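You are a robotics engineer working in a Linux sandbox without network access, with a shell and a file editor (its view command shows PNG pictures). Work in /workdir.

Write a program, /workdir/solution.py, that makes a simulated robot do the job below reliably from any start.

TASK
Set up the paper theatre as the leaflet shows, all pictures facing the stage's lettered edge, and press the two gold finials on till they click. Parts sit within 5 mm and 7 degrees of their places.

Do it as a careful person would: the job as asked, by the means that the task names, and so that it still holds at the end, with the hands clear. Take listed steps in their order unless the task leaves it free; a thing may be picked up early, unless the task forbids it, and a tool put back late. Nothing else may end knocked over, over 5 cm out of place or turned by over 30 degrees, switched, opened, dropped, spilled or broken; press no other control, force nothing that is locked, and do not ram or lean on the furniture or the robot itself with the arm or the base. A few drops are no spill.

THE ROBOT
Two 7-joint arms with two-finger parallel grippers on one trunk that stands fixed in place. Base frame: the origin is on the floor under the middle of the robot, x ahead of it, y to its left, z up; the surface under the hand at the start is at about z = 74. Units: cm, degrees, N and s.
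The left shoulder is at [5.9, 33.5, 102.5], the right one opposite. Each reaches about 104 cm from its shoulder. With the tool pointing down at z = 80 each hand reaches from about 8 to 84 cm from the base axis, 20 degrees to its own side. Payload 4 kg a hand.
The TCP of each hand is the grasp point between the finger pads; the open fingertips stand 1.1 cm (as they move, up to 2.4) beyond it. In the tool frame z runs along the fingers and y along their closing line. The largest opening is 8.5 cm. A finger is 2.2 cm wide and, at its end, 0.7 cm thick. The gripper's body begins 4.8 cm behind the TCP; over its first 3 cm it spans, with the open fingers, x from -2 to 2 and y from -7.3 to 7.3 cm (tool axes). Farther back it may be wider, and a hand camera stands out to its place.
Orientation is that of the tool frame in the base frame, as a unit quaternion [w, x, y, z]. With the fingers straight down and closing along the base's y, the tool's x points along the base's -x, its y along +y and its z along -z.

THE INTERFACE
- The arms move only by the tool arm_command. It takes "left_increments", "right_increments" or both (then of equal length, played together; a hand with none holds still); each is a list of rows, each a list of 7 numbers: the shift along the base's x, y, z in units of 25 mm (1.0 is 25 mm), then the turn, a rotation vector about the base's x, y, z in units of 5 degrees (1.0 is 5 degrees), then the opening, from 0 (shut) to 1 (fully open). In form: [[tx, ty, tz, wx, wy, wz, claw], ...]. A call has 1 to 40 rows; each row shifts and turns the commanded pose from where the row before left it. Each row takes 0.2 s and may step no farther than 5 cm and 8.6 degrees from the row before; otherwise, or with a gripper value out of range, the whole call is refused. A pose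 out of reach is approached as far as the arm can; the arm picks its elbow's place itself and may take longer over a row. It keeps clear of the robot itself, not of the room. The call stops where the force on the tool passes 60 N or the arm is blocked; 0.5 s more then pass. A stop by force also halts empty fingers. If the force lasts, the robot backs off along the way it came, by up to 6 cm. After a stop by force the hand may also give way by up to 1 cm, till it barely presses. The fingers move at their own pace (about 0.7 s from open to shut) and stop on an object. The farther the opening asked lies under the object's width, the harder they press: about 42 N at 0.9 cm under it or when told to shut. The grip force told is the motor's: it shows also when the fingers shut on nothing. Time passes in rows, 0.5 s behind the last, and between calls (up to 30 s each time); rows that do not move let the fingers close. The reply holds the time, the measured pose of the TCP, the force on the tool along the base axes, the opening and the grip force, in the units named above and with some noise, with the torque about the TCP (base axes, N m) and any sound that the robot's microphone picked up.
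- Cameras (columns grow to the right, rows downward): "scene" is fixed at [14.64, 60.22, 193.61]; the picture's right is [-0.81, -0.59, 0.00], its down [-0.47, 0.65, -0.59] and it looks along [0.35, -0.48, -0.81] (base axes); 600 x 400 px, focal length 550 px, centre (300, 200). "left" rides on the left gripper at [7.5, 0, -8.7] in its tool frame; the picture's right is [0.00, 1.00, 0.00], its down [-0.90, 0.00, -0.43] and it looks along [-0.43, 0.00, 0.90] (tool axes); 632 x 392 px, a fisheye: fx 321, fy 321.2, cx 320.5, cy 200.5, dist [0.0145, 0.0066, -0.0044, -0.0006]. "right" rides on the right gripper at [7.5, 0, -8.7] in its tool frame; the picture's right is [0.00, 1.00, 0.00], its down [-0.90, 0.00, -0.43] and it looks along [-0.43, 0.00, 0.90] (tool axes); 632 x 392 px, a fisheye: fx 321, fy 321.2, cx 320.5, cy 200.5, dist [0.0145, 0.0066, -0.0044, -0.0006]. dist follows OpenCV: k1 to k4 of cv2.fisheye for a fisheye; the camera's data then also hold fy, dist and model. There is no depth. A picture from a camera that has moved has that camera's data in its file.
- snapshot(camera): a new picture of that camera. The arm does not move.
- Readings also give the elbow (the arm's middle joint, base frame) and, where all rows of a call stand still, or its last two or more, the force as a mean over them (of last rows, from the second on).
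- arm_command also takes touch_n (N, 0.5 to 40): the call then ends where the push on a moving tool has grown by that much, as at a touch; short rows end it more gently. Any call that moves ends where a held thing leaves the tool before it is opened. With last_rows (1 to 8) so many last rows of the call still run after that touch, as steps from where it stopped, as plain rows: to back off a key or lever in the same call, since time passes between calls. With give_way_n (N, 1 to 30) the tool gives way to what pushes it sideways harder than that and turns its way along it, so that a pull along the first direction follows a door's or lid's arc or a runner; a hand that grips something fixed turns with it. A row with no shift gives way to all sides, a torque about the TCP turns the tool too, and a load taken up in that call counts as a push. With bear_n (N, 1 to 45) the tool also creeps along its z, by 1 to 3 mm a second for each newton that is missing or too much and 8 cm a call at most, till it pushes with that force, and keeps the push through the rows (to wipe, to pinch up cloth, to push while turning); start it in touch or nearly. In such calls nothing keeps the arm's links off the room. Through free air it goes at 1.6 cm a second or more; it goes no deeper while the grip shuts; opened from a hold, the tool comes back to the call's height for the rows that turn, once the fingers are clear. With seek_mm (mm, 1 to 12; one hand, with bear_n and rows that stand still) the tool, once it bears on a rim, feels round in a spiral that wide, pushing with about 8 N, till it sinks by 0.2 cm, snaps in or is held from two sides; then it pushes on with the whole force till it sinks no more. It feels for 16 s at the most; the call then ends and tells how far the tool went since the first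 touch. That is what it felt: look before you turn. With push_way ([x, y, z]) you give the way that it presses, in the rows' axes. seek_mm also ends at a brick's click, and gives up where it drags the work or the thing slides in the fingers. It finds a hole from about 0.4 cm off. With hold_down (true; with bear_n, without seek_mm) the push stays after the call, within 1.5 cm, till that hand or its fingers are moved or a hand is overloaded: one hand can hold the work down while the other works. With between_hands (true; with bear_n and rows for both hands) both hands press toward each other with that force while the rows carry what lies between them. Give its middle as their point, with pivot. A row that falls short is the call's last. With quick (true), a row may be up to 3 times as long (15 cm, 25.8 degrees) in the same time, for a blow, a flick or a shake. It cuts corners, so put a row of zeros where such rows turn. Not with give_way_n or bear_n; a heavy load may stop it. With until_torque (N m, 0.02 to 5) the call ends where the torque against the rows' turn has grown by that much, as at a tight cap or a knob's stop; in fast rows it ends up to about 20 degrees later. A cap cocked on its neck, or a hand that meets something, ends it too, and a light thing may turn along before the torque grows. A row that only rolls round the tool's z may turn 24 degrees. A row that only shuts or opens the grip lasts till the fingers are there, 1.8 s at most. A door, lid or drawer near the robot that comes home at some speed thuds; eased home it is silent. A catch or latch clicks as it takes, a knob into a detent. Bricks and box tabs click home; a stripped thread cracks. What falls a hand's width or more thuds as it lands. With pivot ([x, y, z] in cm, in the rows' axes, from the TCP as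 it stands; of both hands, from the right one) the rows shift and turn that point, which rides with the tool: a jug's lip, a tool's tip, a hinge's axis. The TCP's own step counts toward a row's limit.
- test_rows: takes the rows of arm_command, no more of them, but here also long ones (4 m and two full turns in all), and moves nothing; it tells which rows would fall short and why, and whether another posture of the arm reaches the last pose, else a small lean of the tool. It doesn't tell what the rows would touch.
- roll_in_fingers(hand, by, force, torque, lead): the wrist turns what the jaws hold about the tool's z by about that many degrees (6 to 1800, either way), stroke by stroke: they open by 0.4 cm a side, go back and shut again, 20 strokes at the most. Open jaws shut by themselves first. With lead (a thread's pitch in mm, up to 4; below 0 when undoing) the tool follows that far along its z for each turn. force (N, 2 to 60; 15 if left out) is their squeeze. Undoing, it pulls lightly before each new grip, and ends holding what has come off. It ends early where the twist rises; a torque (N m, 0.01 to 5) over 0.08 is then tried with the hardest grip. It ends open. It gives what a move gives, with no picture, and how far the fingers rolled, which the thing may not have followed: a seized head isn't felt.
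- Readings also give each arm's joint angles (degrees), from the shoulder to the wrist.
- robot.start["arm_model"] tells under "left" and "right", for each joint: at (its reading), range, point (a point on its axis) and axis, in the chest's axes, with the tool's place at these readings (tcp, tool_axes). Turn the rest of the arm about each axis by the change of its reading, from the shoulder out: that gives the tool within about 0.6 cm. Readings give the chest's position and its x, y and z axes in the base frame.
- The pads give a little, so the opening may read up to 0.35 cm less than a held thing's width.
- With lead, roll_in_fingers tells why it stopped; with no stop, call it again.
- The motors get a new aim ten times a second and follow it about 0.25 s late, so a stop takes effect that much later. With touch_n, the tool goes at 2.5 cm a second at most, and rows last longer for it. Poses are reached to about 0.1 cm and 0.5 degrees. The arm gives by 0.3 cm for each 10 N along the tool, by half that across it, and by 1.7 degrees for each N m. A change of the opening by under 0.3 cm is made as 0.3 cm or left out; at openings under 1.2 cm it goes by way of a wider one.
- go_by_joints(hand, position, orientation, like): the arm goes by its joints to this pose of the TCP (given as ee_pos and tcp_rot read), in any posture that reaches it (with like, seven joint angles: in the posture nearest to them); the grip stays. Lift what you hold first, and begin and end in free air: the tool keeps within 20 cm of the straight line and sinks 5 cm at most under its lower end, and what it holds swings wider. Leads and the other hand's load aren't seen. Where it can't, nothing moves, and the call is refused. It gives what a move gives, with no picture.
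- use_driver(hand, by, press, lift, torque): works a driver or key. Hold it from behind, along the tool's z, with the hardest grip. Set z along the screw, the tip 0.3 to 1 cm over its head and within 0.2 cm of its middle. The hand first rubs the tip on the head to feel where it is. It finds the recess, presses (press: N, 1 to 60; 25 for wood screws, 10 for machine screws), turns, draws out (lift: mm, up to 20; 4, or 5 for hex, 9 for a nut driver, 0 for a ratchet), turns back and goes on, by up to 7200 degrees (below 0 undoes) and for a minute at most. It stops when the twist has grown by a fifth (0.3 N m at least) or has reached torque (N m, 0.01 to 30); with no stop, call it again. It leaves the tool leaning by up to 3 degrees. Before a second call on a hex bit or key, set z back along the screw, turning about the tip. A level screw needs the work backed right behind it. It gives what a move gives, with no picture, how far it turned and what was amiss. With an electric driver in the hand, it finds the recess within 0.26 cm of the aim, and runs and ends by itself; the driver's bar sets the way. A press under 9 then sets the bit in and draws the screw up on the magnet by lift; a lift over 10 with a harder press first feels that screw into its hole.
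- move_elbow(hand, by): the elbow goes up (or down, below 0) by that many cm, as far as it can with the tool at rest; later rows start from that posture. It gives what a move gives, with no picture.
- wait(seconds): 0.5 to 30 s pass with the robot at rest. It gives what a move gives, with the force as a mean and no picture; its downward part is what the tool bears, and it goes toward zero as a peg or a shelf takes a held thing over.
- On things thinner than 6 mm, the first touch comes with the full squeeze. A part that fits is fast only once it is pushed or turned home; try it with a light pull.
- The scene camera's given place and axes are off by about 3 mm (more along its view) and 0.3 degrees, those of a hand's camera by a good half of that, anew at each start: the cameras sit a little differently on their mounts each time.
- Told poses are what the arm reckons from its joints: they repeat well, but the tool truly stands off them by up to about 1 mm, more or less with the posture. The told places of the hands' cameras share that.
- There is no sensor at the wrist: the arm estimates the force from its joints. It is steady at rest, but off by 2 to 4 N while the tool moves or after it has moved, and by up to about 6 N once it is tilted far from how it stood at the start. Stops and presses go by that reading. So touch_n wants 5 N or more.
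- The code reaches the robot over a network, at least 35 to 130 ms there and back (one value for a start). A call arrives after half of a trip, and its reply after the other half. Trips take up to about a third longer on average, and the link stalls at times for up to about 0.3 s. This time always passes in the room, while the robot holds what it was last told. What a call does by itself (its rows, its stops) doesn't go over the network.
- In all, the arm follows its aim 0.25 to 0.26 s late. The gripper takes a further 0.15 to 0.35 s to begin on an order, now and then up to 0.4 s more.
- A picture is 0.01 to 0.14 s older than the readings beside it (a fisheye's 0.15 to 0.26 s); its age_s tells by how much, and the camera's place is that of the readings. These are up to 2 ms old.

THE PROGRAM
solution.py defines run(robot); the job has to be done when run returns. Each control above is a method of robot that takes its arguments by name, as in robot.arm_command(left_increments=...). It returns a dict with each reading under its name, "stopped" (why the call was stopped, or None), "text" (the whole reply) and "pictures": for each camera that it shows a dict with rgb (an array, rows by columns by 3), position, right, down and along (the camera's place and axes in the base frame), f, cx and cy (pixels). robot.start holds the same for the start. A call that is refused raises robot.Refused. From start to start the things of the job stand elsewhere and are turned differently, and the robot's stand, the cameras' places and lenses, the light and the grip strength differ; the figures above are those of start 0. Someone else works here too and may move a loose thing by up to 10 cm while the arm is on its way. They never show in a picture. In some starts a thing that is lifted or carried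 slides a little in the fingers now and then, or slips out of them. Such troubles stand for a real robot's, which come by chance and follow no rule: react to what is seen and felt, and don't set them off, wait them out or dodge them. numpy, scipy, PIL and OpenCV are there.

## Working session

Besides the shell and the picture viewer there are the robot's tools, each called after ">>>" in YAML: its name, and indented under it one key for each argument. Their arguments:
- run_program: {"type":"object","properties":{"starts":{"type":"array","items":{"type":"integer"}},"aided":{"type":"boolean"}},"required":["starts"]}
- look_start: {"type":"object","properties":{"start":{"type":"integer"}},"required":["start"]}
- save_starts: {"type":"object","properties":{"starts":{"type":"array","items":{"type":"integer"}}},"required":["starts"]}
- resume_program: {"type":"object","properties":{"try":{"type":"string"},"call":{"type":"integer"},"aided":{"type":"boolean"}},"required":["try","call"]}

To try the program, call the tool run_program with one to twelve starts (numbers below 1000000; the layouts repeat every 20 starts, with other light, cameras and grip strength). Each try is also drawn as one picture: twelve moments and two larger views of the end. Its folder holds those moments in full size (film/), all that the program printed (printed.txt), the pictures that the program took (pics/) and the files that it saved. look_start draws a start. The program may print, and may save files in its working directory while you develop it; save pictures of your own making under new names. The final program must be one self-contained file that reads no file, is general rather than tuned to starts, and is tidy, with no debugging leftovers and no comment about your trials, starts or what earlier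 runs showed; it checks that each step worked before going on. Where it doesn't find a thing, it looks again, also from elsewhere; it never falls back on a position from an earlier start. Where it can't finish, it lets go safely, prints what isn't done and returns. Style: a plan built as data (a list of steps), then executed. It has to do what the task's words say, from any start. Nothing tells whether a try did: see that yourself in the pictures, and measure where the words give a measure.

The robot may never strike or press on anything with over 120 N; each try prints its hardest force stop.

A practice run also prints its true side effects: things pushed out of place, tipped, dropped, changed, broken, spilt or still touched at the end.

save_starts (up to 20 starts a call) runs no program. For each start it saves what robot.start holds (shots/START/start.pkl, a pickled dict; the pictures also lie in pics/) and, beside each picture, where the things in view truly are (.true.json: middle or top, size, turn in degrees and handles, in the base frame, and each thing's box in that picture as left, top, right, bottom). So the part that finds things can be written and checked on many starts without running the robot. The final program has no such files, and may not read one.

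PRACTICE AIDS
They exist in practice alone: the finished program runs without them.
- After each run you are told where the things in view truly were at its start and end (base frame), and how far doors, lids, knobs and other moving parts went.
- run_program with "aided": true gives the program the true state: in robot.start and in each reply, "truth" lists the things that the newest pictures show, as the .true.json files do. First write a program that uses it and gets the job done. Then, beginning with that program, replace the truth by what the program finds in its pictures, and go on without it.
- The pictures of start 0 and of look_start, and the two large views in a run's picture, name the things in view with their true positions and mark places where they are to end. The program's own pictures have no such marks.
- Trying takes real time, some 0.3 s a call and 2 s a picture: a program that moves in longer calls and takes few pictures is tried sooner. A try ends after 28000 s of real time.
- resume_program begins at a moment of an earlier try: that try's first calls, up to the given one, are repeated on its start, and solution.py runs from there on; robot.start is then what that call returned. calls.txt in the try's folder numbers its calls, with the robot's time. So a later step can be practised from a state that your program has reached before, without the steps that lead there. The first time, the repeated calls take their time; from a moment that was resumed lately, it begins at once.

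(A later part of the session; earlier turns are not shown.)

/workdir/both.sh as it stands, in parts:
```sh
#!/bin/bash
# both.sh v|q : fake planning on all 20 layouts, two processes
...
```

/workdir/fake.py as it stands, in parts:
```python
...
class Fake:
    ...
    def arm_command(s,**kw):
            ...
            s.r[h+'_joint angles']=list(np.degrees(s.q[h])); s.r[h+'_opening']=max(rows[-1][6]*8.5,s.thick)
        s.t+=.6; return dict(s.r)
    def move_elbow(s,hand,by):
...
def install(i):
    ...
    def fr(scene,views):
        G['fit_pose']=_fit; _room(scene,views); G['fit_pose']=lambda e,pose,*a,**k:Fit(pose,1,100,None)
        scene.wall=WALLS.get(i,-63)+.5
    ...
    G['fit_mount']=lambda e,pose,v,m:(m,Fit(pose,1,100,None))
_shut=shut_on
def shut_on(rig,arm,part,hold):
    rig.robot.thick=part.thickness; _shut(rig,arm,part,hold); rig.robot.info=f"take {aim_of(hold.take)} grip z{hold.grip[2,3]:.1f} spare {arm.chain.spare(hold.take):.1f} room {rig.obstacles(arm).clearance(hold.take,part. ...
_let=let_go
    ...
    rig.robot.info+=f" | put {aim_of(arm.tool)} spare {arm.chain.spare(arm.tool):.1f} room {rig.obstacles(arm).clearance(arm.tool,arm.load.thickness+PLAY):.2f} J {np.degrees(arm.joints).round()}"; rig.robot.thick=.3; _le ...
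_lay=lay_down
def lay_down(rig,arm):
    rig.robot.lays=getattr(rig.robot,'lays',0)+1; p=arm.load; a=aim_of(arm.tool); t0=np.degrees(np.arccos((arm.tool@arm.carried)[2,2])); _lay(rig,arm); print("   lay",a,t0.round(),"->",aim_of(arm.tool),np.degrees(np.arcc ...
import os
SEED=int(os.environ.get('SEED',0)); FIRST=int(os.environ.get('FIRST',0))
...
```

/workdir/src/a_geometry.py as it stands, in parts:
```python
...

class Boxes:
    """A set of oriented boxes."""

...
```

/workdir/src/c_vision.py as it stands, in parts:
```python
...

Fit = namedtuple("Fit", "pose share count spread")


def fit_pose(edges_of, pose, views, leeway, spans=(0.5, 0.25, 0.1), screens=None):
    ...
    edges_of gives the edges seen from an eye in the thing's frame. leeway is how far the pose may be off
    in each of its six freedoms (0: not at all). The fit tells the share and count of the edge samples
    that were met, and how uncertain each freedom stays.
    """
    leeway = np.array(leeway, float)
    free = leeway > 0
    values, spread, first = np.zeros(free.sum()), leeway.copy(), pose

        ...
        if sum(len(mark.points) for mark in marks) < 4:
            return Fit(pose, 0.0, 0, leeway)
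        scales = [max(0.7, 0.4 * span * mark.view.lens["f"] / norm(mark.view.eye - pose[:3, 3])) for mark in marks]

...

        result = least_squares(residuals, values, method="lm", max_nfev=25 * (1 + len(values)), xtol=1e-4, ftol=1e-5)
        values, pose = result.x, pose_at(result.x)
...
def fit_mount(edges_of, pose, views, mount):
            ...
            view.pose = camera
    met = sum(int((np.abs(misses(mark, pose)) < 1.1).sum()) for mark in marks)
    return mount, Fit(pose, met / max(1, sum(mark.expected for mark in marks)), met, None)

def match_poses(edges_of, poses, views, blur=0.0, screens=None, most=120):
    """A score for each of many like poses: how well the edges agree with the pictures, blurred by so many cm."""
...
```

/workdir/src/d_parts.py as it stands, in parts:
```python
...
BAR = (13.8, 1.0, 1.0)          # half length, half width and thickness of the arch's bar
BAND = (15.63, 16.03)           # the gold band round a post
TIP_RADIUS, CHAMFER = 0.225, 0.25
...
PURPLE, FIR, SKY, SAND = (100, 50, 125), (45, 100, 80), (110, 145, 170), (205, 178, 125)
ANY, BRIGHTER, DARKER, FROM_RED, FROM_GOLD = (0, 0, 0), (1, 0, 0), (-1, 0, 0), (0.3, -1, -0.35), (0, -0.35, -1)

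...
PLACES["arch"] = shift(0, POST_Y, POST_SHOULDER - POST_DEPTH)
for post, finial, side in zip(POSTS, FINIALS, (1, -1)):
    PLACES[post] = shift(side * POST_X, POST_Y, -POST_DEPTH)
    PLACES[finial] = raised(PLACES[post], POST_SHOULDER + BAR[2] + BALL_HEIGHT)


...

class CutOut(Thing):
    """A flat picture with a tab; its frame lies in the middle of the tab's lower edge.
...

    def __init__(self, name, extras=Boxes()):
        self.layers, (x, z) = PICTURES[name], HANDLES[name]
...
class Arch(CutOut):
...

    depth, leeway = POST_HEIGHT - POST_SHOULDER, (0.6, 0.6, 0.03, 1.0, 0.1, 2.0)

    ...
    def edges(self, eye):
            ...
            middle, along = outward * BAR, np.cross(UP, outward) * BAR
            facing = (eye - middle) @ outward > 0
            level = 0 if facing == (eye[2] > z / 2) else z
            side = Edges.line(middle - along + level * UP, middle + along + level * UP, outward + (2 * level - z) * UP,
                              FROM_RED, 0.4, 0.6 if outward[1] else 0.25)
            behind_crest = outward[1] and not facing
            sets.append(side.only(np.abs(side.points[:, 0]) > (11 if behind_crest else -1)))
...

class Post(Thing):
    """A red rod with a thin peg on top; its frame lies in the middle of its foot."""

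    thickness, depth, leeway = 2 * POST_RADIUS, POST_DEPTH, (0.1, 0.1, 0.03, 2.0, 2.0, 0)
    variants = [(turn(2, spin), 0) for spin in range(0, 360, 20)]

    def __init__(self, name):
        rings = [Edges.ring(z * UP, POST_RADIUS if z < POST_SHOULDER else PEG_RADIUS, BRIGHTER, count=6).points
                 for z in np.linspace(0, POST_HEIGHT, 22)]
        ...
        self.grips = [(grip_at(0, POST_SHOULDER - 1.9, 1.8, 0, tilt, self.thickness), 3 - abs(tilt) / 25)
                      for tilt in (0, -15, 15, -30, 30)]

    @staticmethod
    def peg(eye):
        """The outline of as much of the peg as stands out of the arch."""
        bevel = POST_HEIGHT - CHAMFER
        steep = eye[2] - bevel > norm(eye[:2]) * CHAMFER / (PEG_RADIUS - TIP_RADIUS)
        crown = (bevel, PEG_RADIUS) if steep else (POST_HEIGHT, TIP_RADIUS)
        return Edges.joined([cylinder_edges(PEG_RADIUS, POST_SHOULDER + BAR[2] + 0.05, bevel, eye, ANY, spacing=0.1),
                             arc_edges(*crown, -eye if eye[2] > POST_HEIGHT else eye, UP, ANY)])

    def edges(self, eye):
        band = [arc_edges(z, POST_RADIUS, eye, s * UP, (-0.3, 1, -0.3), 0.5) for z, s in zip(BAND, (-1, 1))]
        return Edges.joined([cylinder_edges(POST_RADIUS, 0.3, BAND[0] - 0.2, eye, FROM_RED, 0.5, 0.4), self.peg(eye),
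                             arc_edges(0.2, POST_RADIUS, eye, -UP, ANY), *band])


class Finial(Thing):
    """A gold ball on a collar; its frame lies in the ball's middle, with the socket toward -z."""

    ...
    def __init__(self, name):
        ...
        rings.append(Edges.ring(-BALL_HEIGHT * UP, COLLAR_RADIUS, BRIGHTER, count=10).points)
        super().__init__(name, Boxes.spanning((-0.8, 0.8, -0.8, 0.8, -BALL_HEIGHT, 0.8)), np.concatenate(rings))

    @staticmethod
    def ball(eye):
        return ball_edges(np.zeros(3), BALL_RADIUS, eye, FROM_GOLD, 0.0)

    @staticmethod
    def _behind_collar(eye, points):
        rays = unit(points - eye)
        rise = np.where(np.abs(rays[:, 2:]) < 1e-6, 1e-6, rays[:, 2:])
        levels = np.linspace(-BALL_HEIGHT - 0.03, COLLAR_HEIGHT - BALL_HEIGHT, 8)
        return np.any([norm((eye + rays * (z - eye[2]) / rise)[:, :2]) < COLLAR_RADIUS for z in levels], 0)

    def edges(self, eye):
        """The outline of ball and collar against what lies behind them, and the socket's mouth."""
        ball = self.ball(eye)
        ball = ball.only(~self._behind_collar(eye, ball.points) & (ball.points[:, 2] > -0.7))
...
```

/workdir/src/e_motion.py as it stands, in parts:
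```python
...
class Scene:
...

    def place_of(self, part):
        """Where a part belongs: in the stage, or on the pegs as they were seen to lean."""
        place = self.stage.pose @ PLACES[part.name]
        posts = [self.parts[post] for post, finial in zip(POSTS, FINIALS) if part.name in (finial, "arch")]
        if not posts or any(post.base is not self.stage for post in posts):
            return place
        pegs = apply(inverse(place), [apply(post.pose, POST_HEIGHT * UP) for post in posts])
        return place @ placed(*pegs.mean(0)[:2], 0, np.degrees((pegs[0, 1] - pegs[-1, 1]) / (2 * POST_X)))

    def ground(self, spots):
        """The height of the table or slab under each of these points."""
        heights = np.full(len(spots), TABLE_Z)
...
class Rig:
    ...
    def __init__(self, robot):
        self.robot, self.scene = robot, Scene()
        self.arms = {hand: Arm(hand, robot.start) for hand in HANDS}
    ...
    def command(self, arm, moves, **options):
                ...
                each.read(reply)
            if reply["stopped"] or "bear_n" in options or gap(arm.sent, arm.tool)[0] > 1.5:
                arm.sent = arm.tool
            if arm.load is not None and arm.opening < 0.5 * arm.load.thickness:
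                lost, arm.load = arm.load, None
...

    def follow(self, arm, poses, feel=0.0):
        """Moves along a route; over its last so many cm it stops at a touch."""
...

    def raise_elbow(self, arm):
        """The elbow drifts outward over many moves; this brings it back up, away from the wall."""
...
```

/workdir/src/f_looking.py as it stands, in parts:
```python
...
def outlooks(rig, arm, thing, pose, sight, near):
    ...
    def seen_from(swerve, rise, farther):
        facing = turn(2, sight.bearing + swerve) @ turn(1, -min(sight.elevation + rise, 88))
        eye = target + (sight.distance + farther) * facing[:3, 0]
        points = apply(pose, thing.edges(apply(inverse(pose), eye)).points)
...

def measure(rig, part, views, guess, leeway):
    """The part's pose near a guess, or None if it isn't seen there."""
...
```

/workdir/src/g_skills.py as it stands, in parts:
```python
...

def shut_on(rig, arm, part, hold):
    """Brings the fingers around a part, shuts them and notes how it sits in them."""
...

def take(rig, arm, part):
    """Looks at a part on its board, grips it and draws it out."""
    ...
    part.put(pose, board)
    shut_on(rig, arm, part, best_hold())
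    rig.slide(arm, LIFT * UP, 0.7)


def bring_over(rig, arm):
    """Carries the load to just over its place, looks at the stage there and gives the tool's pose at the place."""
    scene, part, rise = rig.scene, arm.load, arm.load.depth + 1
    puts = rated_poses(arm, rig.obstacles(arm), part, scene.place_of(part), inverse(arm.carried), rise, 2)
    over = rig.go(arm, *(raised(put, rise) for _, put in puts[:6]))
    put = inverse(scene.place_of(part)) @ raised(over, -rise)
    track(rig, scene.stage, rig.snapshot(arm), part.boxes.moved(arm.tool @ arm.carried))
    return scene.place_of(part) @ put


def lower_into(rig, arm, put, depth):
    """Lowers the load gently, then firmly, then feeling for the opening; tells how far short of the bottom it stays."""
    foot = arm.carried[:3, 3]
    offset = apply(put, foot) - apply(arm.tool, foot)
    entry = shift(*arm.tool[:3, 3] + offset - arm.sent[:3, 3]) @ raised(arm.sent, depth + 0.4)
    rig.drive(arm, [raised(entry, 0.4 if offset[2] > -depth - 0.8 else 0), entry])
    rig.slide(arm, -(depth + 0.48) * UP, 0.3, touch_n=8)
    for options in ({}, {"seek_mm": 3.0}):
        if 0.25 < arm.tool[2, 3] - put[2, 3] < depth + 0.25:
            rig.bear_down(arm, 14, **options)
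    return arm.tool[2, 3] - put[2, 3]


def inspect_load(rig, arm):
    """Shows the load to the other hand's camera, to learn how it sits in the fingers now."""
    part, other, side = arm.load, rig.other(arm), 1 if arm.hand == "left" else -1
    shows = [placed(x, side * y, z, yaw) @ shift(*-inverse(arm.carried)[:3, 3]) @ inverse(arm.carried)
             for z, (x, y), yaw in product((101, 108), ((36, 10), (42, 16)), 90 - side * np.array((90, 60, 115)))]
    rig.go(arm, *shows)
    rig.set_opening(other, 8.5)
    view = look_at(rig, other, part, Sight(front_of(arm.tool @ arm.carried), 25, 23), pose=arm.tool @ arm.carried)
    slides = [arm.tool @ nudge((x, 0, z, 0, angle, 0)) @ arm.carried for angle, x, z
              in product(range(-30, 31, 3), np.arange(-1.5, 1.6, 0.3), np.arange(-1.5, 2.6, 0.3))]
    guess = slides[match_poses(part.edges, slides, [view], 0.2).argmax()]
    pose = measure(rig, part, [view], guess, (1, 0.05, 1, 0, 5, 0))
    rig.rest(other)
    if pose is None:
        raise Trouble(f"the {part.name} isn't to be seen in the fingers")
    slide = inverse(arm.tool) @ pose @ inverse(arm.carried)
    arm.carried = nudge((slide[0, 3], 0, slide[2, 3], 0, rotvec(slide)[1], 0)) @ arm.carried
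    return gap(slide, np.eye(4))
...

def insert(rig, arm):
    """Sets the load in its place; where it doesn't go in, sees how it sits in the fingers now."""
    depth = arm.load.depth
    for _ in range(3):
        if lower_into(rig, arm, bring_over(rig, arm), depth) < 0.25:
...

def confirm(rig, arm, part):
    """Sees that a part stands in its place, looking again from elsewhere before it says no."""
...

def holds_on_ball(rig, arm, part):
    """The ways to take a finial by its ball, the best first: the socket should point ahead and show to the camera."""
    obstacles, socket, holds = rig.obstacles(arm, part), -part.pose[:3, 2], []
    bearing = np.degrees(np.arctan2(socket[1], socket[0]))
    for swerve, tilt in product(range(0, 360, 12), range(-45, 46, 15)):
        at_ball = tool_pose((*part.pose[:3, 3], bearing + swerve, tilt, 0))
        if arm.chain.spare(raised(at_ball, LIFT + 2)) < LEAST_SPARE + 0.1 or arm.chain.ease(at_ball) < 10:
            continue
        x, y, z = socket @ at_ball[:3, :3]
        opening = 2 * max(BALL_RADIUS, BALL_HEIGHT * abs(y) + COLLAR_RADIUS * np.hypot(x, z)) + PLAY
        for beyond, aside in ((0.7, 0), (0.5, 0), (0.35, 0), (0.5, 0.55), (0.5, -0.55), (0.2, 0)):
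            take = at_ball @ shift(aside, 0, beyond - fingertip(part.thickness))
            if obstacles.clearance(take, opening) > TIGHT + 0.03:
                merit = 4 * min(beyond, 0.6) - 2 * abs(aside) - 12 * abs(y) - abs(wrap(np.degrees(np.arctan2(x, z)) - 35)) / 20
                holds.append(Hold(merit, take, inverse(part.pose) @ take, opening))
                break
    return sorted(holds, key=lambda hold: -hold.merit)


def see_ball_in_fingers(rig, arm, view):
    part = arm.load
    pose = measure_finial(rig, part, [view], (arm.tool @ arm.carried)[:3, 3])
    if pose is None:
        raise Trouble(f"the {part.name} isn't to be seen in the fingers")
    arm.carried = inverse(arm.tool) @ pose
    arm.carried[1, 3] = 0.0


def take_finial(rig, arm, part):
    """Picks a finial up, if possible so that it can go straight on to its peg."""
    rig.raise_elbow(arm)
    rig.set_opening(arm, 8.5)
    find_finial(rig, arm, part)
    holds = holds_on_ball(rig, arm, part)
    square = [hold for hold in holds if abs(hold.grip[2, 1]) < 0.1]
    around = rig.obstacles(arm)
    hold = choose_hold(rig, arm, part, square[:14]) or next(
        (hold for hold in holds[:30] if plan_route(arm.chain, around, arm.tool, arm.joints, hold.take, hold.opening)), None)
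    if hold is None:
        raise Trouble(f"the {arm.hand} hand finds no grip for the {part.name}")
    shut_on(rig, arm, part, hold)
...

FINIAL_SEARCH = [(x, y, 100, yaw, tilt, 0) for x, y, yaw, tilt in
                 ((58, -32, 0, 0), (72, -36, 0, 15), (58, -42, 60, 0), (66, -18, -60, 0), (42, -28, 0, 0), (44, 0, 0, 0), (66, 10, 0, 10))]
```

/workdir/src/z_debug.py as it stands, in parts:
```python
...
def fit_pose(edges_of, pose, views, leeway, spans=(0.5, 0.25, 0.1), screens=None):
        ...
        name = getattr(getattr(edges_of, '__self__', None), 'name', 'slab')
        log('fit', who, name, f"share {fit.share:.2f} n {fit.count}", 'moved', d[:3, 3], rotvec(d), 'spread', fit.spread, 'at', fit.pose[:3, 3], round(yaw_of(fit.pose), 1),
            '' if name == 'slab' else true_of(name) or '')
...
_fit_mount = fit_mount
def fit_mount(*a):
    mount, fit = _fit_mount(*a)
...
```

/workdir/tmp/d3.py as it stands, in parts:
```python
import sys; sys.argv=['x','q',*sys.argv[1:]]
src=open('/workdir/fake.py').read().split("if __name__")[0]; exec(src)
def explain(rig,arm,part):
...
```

View /workdir/tmp/a.png

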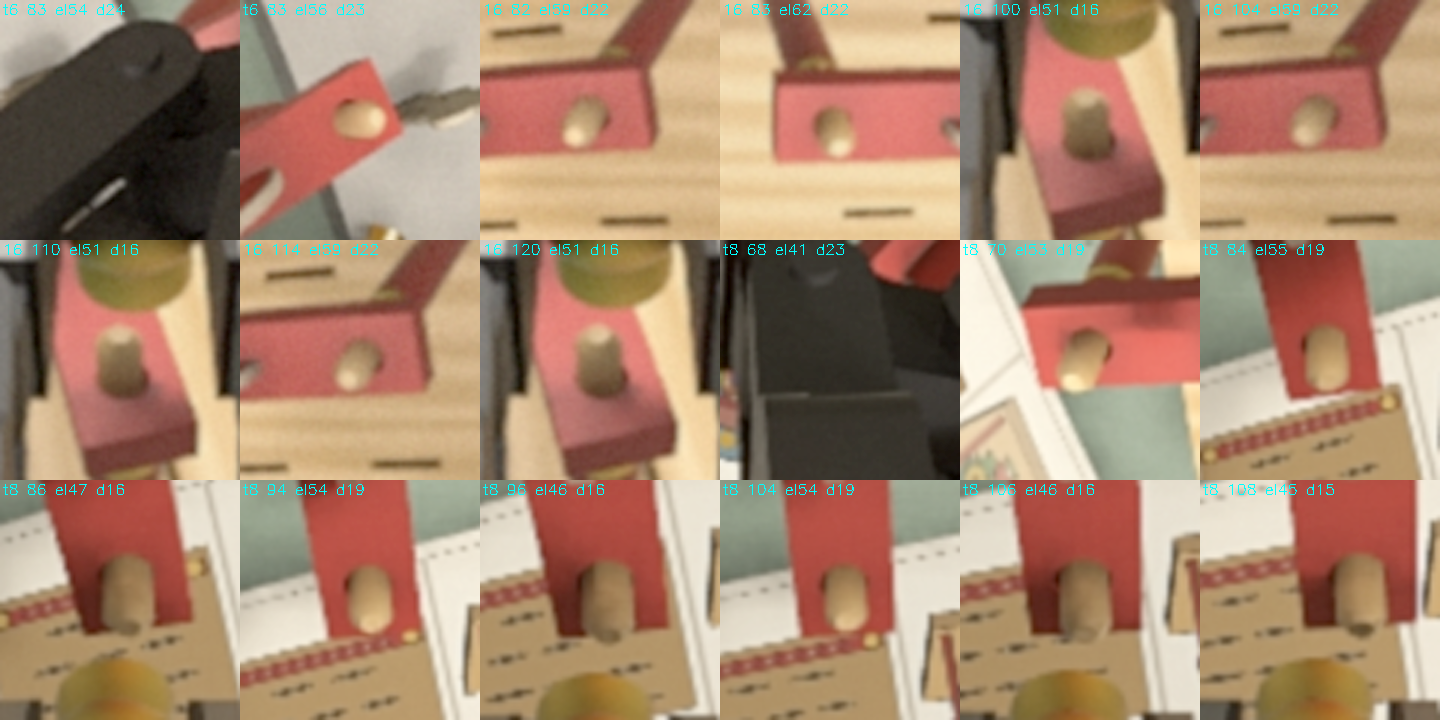

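```bash
cd /workdir && cat > tmp/e.py <<'E'
from ed import *
# ---- geometry
sub('a','''class Boxes:
    """A set of oriented boxes."""''','''def between(one, other, share):
    step = inverse(one) @ other
    return one @ nudge(share * np.concatenate([step[:3, 3], rotvec(step)]))


def facing(origin, point):
    """A frame at the origin whose z axis points at the point."""
    way = unit(point - origin)
    across = unit(np.cross(way, (0.6, 0.8, 0.01)))
    return pose_from_axes(origin, [across, np.cross(way, across), way])


class Boxes:
    """A set of oriented boxes."""''')
sub('f','''        facing = turn(2, sight.bearing + swerve) @ turn(1, -min(sight.elevation + rise, 88))
        eye = target + (sight.distance + farther) * facing[:3, 0]''','''        way = turn(2, sight.bearing + swerve) @ turn(1, -min(sight.elevation + rise, 88))
        eye = target + (sight.distance + farther) * way[:3, 0]''')
sub('d','''            facing = (eye - middle) @ outward > 0
            level = 0 if facing == (eye[2] > z / 2) else z''','''            near = (eye - middle) @ outward > 0
            level = 0 if near == (eye[2] > z / 2) else z''')
sub('d','behind_crest = outward[1] and not facing','behind_crest = outward[1] and not near')
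# ---- parts
sub('d','BAND = (15.63, 16.03) ','BAND = (15.4, 15.8)   ')
sub('d','''ANY, BRIGHTER, DARKER, FROM_RED, FROM_GOLD = (0, 0, 0), (1, 0, 0), (-1, 0, 0), (0.3, -1, -0.35), (0, -0.35, -1)''',
'''ANY, BRIGHTER, DARKER = (0, 0, 0), (1, 0, 0), (-1, 0, 0)
FROM_RED, TO_RED, FROM_GOLD = (0.3, -1, -0.35), (-0.3, 1, -0.3), (0, -0.35, -1)''')
swap('d','''    @staticmethod
    def peg(eye):''','class Finial(Thing):','''    @staticmethod
    def peg(eye):
        """The outline of the peg against the arch's bar, as seen from above."""
        base, bevel = POST_SHOULDER + BAR[2], POST_HEIGHT - CHAMFER
        steep = eye[2] - bevel > norm(eye[:2]) * CHAMFER / (PEG_RADIUS - TIP_RADIUS)
        near = Edges.ring(base * UP, PEG_RADIUS, TO_RED, 0.2, 24)
        far = Edges.ring(bevel * UP if steep else POST_HEIGHT * UP, PEG_RADIUS if steep else TIP_RADIUS, TO_RED, 0.2, 24)
        return Edges.joined([near.only(near.outward @ eye > 0), far.only(far.outward @ eye <= 0),
                             cylinder_edges(PEG_RADIUS, base, bevel, eye, TO_RED, 0.2, 0.2)])

    def edges(self, eye):
        band = [arc_edges(z, POST_RADIUS, eye, s * UP, TO_RED, 0.5) for z, s in zip(BAND, (-1, 1))]
        return Edges.joined([cylinder_edges(POST_RADIUS, 0.3, BAND[0] - 0.2, eye, FROM_RED, 0.5, 0.4),
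                             arc_edges(0.1, POST_RADIUS, eye, -UP, ANY), *band])


''')
# ---- motion
sub('e','''            if reply["stopped"] or "bear_n" in options or gap(arm.sent, arm.tool)[0] > 1.5:
                arm.sent = arm.tool
''','''            astray = reply["stopped"] or (np.array(gap(arm.sent, arm.tool)) > (0.2, 0.6)).any()
            arm.sent = between(arm.sent, arm.tool, 1.0 if astray else 0.4)
            self.clicks += "snap" in str(reply.get("heard"))
''')
sub('e','self.robot, self.scene = robot, Scene()','self.robot, self.scene, self.clicks = robot, Scene(), 0')
E
PYTHONPATH=$PYTHONPATH:/workdir python3 tmp/e.py
cat > tmp/p4.py <<'E'
exec(open('/workdir/lib.py').read())
for run in ('009_start6','009_start16','009_start8','009_start11'):
  for c in calls(run):
    rig,v,T=snap(run,c); a=rig.arms['right']
    if a.load is None or 'post' not in a.load.name or norm(v.eye-a.tool[:3,3])>14: continue
    part=a.load; prior=a.tool@a.carried
    out=[]
    for dz in (0,-.6,-1.2,.6):
        f=fit_pose(part.edges,prior@shift(z=dz),[v],(0.6,0.1,0.4,0.3,2.5,0),(0.5,0.25,0.1))
        d=inverse(prior)@f.pose
        out.append(f'{f.count} z{d[2,3]:.2f}')
        if dz==0:
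            tt=min((t for t in T if 'post' in t['name']),key=lambda t:norm(np.array(t['centre'])-apply(f.pose,(0,0,9.5))))
            first=(f'{f.share:.2f}','moved',d[:3,3],rotvec(d),'err',apply(f.pose,(0,0,9.5))-tt['centre'],'prior err',apply(prior,(0,0,9.5))-tt['centre'],tt['tilt'],aim_of(a.tool)[4].round())
    print(run[4:],c,*first,out)
E
python3 tmp/p4.py
```

```text
start6 25 0.90 moved [-0.22 -0.   -0.28] [0.03 3.31 0.  ] err [ 0.23  0.24 -0.28] prior err [-0.04  0.06  0.02] 0 15.0 ['73 z-0.28', '67 z-0.82', '71 z-1.37', '78 z-0.07']
start6 39 0.99 moved [ 0.07 -0.04 -0.21] [-0.17  1.48  0.  ] err [ 0.14  0.29 -0.12] prior err [-0.05  0.04  0.1 ] 0 15.0 ['82 z-0.21', '68 z-1.05', '72 z-1.41', '83 z-0.11']
start16 23 0.80 moved [ 0.17  0.02 -0.13] [-0.24  0.18  0.  ] err [ 0.06  0.17 -0.17] prior err [ 0.06 -0.04 -0.04] 0 -0.0 ['63 z-0.13', '69 z-0.57', '67 z-1.57', '71 z0.07']
start16 37 0.82 moved [-0.24  0.03 -0.29] [-0.07  2.16 -0.  ] err [ 0.14  0.01 -0.28] prior err [ 0.06 -0.08  0.02] 0 -0.0 ['63 z-0.29', '63 z-0.49', '56 z-1.37', '52 z0.39']
start8 23 0.95 moved [ 0.02  0.01 -0.08] [-0.23  1.43 -0.  ] err [ 0.25  0.26 -0.05] prior err [0.11 0.04 0.02] 0 15.0 ['77 z-0.08', '68 z-0.88', '69 z-1.37', '78 z0.01']
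start8 39 0.67 moved [ 0.    0.08 -0.03] [-0.13  0.52  0.  ] err [ 0.18  0.1  -0.  ] prior err [ 0.11 -0.02  0.03] 0 -0.0 ['53 z-0.03', '52 z-0.27', '48 z-1.37', '53 z0.32']
start11 23 0.88 moved [-0.21 -0.01 -0.38] [-0.33  2.01  0.  ] err [ 0.15  0.24 -0.33] prior err [0.1  0.12 0.05] 0 -0.0 ['69 z-0.38', '71 z-0.55', '64 z-1.20', '71 z-0.02']
start11 37 0.93 moved [ 0.07  0.09 -0.15] [-0.1   1.48 -0.  ] err [ 0.27  0.31 -0.14] prior err [0.04 0.06 0.02] 0 15.0 ['77 z-0.15', '61 z-0.93', '61 z-1.27', '77 z-0.08']
start11 48 0.77 moved [ 0.06  0.03 -0.19] [-0.05  0.6  -0.  ] err [-0.03  0.53 -1.38] prior err [ 0.01  0.37 -1.19] 1 18.0 ['67 z-0.19', '71 z-0.54', '70 z-1.17', '62 z0.38']
start11 59 0.68 moved [ 0.15  0.08 -0.19] [0.04 0.71 0.  ] err [-0.05  0.41 -3.31] prior err [ 0.03  0.15 -3.12] 0 18.0 ['66 z-0.19', '70 z-0.64', '65 z-1.12', '72 z0.62']
```

```bash
cd /workdir && cat > tmp/p4.py <<'E'
exec(open('/workdir/lib.py').read())
from cam import gamma
ims=[]
for run in ('009_start6','009_start16','009_start8','009_start11'):
  for c in calls(run):
    rig,v,T=snap(run,c); a=rig.arms['right']
    if a.load is None or 'post' not in a.load.name or norm(v.eye-a.tool[:3,3])>14: continue
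    part=a.load; prior=a.tool@a.carried
    im=draw(v,part.edges(apply(inverse(prior),v.eye)).moved(prior),k=3); u=(3*v.project(apply(prior,(0,0,14.5)))).astype(int); w=(3*v.project(prior[:3,3])).astype(int)
    ims.append(np.vstack([gamma(im[w[1]-80:w[1]+120,w[0]-90:w[0]+90],.7),gamma(im[u[1]-200:u[1]+300,u[0]-90:u[0]+90],.6)]))
sheet(ims[:8],8)
E
python3 tmp/p4.py
```

```text
(no output)
```

View /workdir/tmp/a.png

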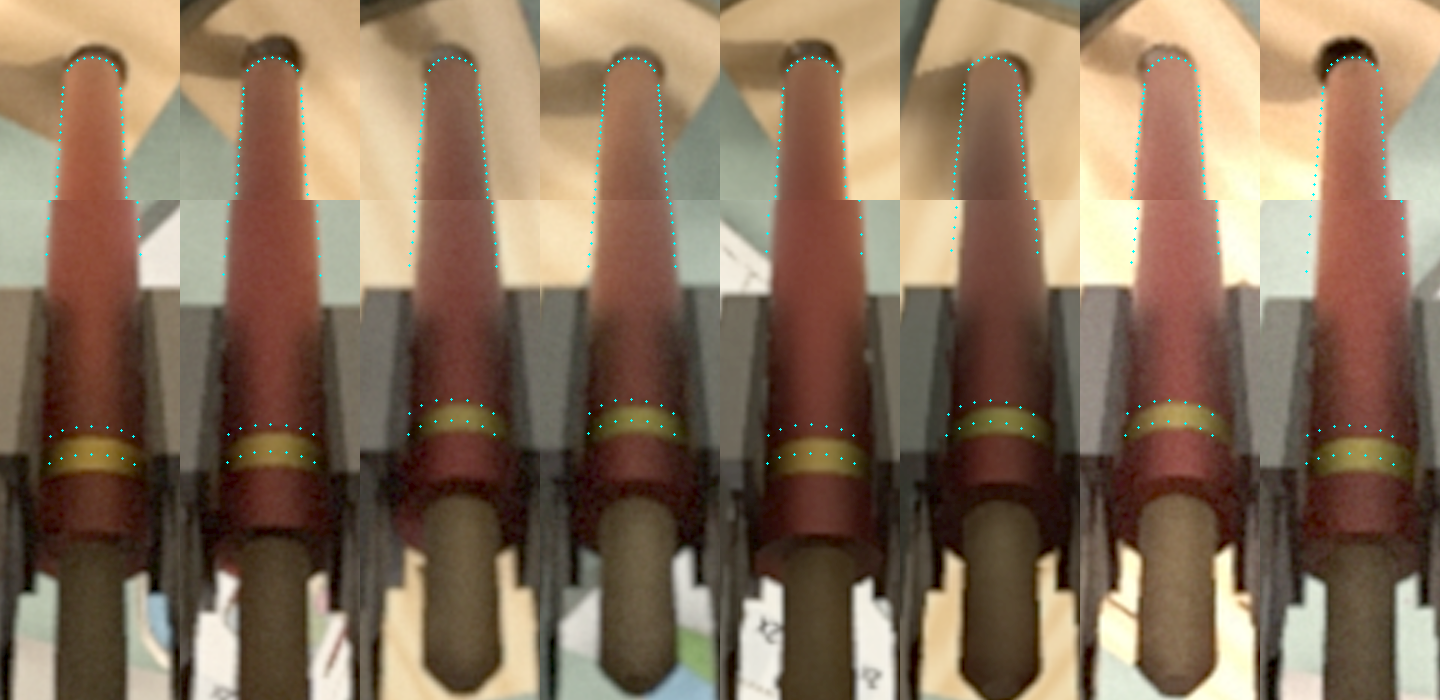

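```bash
cd /workdir && grep -n "spread" src/[a-h]_*.py | cut -c1-120; cat > tmp/e.py <<'E'
from ed import *
swap('a','def facing(origin, point):','class Boxes:','')
# ---- vision
sub('c','''Fit = namedtuple("Fit", "pose share count spread")
''','''class Fit(namedtuple("Fit", "pose count expected")):
    """A pose, with how many edge samples were met of those expected."""

    @classmethod
    def of(cls, pose, marks):
        return cls(pose, sum(int((np.abs(misses(mark, pose)) < 1.1).sum()) for mark in marks),
                   sum(mark.expected for mark in marks))

    @property
    def share(self):
        return self.count / max(1, self.expected)
''')
sub('c','''    in each of its six freedoms (0: not at all). The fit tells the share and count of the edge samples
    that were met, and how uncertain each freedom stays.
''','''    in each of its six freedoms (0: not at all).
''')
sub('c','values, spread, first = np.zeros(free.sum()), leeway.copy(), pose','values, first = np.zeros(free.sum()), pose')
sub('c','''            return Fit(pose, 0.0, 0, leeway)
''','''            break
''')
swap('c','        result = least_squares(residuals, values, method="lm", max_nfev','def fit_mount','''        values = least_squares(residuals, values, method="lm", max_nfev=25 * (1 + len(values)), xtol=1e-4, ftol=1e-5).x
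        pose = pose_at(values)
    return Fit.of(pose, marks)


''')
swap('c','    met = sum(int((np.abs(misses(mark, pose)) < 1.1)','def match_poses','''    return mount, Fit.of(pose, marks)


''')
# ---- parts
sub('d','BAND = (15.4, 15.8)   ','BAND = (15.57, 16.0)  ')
swap('d','class CutOut(Thing):','    def __init__(self, name, extras=Boxes()):','''class Part(Thing):
    """A thing to be set in the stage.

    It offers grips (tool poses in its frame, with their merit) and variants (turns of it that change nothing
    or next to nothing, with their cost). Its leeway is how far it may stand off its place; depth is how far
    it goes into that place, and slack how much of that may be missing when it is let go.
    """

    slack, pecks = 0.25, ((0.2, 0), (-0.2, 0), (0, 0.2), (0, -0.2))

    def in_fingers(self, view, pose):
        """Its pose, corrected by as much as the camera of the hand that holds it can see."""
        return pose


class CutOut(Part):
    """A flat picture with a tab; its frame lies in the middle of the tab's lower edge."""

    thickness, depth, leeway, scale = 0.3, TAB, (0.2, 0.1, 0.03, 2.0, 0.3, 0.3), 50

''')
sub('d','depth, leeway = POST_HEIGHT - POST_SHOULDER, (0.6, 0.6, 0.03, 1.0, 0.1, 2.0)','depth, leeway, pecks = POST_HEIGHT - POST_SHOULDER, (0.6, 0.6, 0.03, 1.0, 0.1, 2.0), ()')
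sub('d','class Post(Thing):','class Post(Part):')
sub('d','thickness, depth, leeway = 2 * POST_RADIUS, POST_DEPTH, (0.1, 0.1, 0.03, 2.0, 2.0, 0)','thickness, depth, leeway, slack = 2 * POST_RADIUS, POST_DEPTH, (0.1, 0.1, 0.03, 2.0, 2.0, 0), 0.6')
sub('d','for tilt in (0, -15, 15, -30, 30)]','for tilt in (0, -15, 15, 30)]')
swap('d','''    @staticmethod
    def peg(eye):''','    def __init__(self, name):\n        rings = [Edges.ring(z * UP, np.sqrt','''    @staticmethod
    def band(eye):
        return Edges.joined([arc_edges(z, POST_RADIUS, eye, s * UP, TO_RED, 0.5) for z, s in zip(BAND, (-1, 1))])

    def edges(self, eye):
        return Edges.joined([cylinder_edges(POST_RADIUS, 0.3, BAND[0] - 0.2, eye, FROM_RED, 0.5, 0.4), self.band(eye)])

    def in_fingers(self, view, pose):
        slides = [pose @ shift(z=z) for z in np.arange(-3, 2, 0.04)]
        scores = match_poses(self.band, slides, [view])
        return slides[scores.argmax()] if scores.max() > 0.5 else pose


class Finial(Part):
    """A gold ball on a collar; its frame lies in the ball's middle, with the socket toward -z."""

    thickness, depth, slack, focus = 2 * BALL_RADIUS, POST_HEIGHT - POST_SHOULDER - BAR[2], 0.65, np.zeros(3)
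    leeway = (0.4, 0.4, 0.03, 0, 0, 0)
    variants = [(turn(2, spin), 0) for spin in range(0, 360, 15)]

''')
sub('d','''        super().__init__(name, Boxes.spanning((-0.8, 0.8, -0.8, 0.8, -BALL_HEIGHT, 0.8)), np.concatenate(rings))
''','''        super().__init__(name, Boxes.spanning((-0.8, 0.8, -0.8, 0.8, -BALL_HEIGHT, 0.8)), np.concatenate(rings))
        self.grips = [(grip_at(0, 0, 0.75, 0, tilt, self.thickness), 3 - abs(tilt + 20) / 20) for tilt in range(0, -41, -10)]

    def in_fingers(self, view, pose):
        fit = fit_pose(self.edges, pose, [view], self.leeway)
        return fit.pose if fit.share > 0.4 else pose

    def peg(self, eye):
        """The outline of its peg against the arch's bar, as seen from above."""
        tip = self.depth - BALL_HEIGHT
        steep = eye[2] - tip > norm(eye[:2]) * CHAMFER / (PEG_RADIUS - TIP_RADIUS)
        near = Edges.ring(-BALL_HEIGHT * UP, PEG_RADIUS, TO_RED, 0.2, 24)
        far = Edges.ring((tip - CHAMFER * steep) * UP, PEG_RADIUS if steep else TIP_RADIUS, TO_RED, 0.2, 24)
        return Edges.joined([near.only(near.outward @ eye > 0), far.only(far.outward @ eye <= 0),
                             cylinder_edges(PEG_RADIUS, -BALL_HEIGHT, tip - CHAMFER, eye, TO_RED, 0.2, 0.2)])
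''')
sub('d','ANY, BRIGHTER, DARKER = (0, 0, 0), (1, 0, 0), (-1, 0, 0)','BRIGHTER, DARKER = (1, 0, 0), (-1, 0, 0)')
sub('d','''for post, finial, side in zip(POSTS, FINIALS, (1, -1)):
    PLACES[post] = shift(side * POST_X, POST_Y, -POST_DEPTH)
    PLACES[finial] = raised(PLACES[post], POST_SHOULDER + BAR[2] + BALL_HEIGHT)
''','''for post, finial, side in zip(POSTS, FINIALS, (1, -1)):
    PLACES[post] = shift(side * POST_X, POST_Y, -POST_DEPTH)
    PLACES[finial] = raised(PLACES[post], POST_SHOULDER + BAR[2] + BALL_HEIGHT)
''')
# ---- motion
swap('e','    def place_of(self, part):','    def ground(self','''    def place_of(self, part):
        """Where a part belongs: in the stage, on the pegs as they were seen to lean, or on the arch as it was seen."""
        place, arch, posts = self.stage.pose @ PLACES[part.name], self.parts["arch"], [self.parts[post] for post in POSTS]
        if part.name in FINIALS and arch.base is self.stage:
            place[:2, 3] = (arch.pose @ inverse(PLACES["arch"]) @ PLACES[part.name])[:2, 3]
        if part is arch and all(post.base is self.stage for post in posts):
            pegs = apply(inverse(place), [apply(post.pose, POST_HEIGHT * UP) for post in posts])
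            place = place @ placed(*pegs.mean(0)[:2], 0, np.degrees((pegs[0, 1] - pegs[1, 1]) / (2 * POST_X)))
        return place

''')
swap('e','    def follow(self, arm, poses, feel=0.0):','    def raise_elbow','''    def follow(self, arm, poses, **options):
        if poses and self.drive(arm, poses, still=0 if options else 1, **options)["stopped"]:
            raise Trouble(f"the {arm.hand} hand touched something on its way")
        if poses and gap(poses[-1], arm.tool)[0] > 1.5:
            raise Trouble(f"the {arm.hand} arm fell short")

    def go(self, arm, *goals):
        """Goes to the first of these poses to which there is a free way, and tells its index."""
        for index, goal in enumerate(goals):
            route = self.route(arm, goal)
            if route is not None:
                self.follow(arm, route[0])
                return index
        raise Trouble(f"the {arm.hand} hand has no free way")

''')
# ---- looking
swap('f','def measure(rig, part, views, guess, leeway):',None,'''def check_unmoved(rig, part, view):
    """Makes sure that a part, or the board that carries it, is still where it was seen."""
    scene, board = rig.scene, part.base
    thing, edges = (part, part.edges) if board is None else (board, dressed(scene, board))
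    fit = fit_pose(edges, thing.pose, [view], (0.5, 0.5, 0, 0, 0, 0), screens=scene.screens(thing, *scene.riders(thing)))
    if fit.expected > 12 and (fit.share < 0.25 or gap(fit.pose, thing.pose)[0] > 0.4):
        raise Trouble(f"the {thing.name} has moved")


def measure(rig, part, views, guess, leeway):
    """The part's pose near a guess, or None if it isn't seen there."""
    fit = fit_pose(part.edges, guess, views, leeway, screens=rig.scene.screens(part))
    return fit.pose if fit.share > 0.35 and fit.count > 15 else None


def measure_finial(rig, part, views, middle):
    """The pose of a finial whose ball is near this point, whichever way it is turned; None if there is none."""
    screens = rig.scene.screens(part)
    ball = fit_pose(part.ball, shift(*middle), views, (0.4, 0.4, 0.4, 0, 0, 0), (0.6, 0.3), screens).pose
    turns = [ball @ turn(2, 137.5 * index) @ turn(1, np.degrees(np.arccos(1 - (index + 0.5) / 60))) for index in range(120)]
    scores = np.array([match_poses(part.edges, [pose], views, 0.1, screens)[0] for pose in turns])
    fits = [fit_pose(part.edges, turns[index], views, (0.2, 0.2, 0.2, 10, 10, 0), (0.3, 0.15, 0.1), screens)
            for index in np.argsort(-scores)[:4]]
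    best = max(fits, key=lambda fit: fit.share * fit.count)
    upright = shift(*ball[:2, 3], rig.scene.ground(ball[None, :3, 3])[0] + BALL_HEIGHT)
    if abs(upright[2, 3] - ball[2, 3]) < 0.3 or best.pose[2, 2] > 0.8:
        standing = fit_pose(part.edges, upright, views, part.leeway, (0.3, 0.15, 0.1), screens)
        best = standing if best.pose[2, 2] > 0.8 or standing.share > best.share - 0.05 else best
    return best.pose if best.share > 0.5 and best.count > 15 else None


def measure_peg(part, view, place):
    """A finial's place, by its peg."""
    near = around(place, np.arange(-0.9, 0.91, 0.1), (0,))
    fit = fit_pose(part.peg, near[match_poses(part.peg, near, [view], 0.1).argmax()], [view], part.leeway, (0.2, 0.1))
    if fit.share < 0.5:
        raise Trouble(f"the peg for the {part.name} isn't to be seen")
    return fit.pose
''')
# ---- skills
swap('g','def shut_on(rig, arm, part, hold):','def take(rig, arm, part):','''def pick_up(rig, arm, part, hold):
    """Brings the fingers around a part, shuts them, notes how it sits in them and lifts it."""
    rig.set_opening(arm, hold.opening)
    route = rig.route(arm, hold.take)
    if route is None:
        raise Trouble(f"the {arm.hand} hand has no free way to the {part.name}")
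    split = max((index + 1 for index, pose in enumerate(route[0]) if gap(pose, hold.take)[0] > 3.5), default=0)
    rig.follow(arm, route[0][:split])
    check_unmoved(rig, part, rig.snapshot(arm))
    rig.follow(arm, route[0][split:], touch_n=12)
    off = inverse(arm.tool) @ hold.take
    rig.set_opening(arm, 0.0)
    if not 0.5 * part.thickness < arm.opening < hold.opening - PLAY + 0.3:
        rig.set_opening(arm, hold.opening)
        raise Trouble(f"the fingers missed the {part.name}")
    arm.load, arm.carried = part, nudge((off[0, 3], 0, off[2, 3], 0, rotvec(off)[1], 0)) @ inverse(hold.grip)
    part.put(None)
    rig.slide(arm, LIFT * UP, 0.7)


''')
sub('g','''    shut_on(rig, arm, part, best_hold())
    rig.slide(arm, LIFT * UP, 0.7)
''','''    pick_up(rig, arm, part, best_hold())
''')
swap('g','def bring_over(rig, arm):','def confirm(','''def bring_over(rig, arm):
    """Carries the load to just over its place and looks at both there; gives the tool's pose at the place."""
    scene, part = rig.scene, arm.load
    place, finial = scene.place_of(part), isinstance(part, Finial)
    puts = [put for _, put in rated_poses(arm, rig.obstacles(arm), part, place, inverse(arm.carried), part.depth + 1, 2)[:8]]
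    # A finial would hide its peg, so it waits a little behind it.
    waits = [shift(*-3.2 * unit(put[:3, 0] * (1, 1, 0)) + UP) @ put if finial else put for put in puts]
    variant = inverse(place) @ puts[rig.go(arm, *(raised(wait, part.depth + 1) for wait in waits))] @ arm.carried
    view = rig.snapshot(arm)
    held = part.in_fingers(view, arm.tool @ arm.carried)
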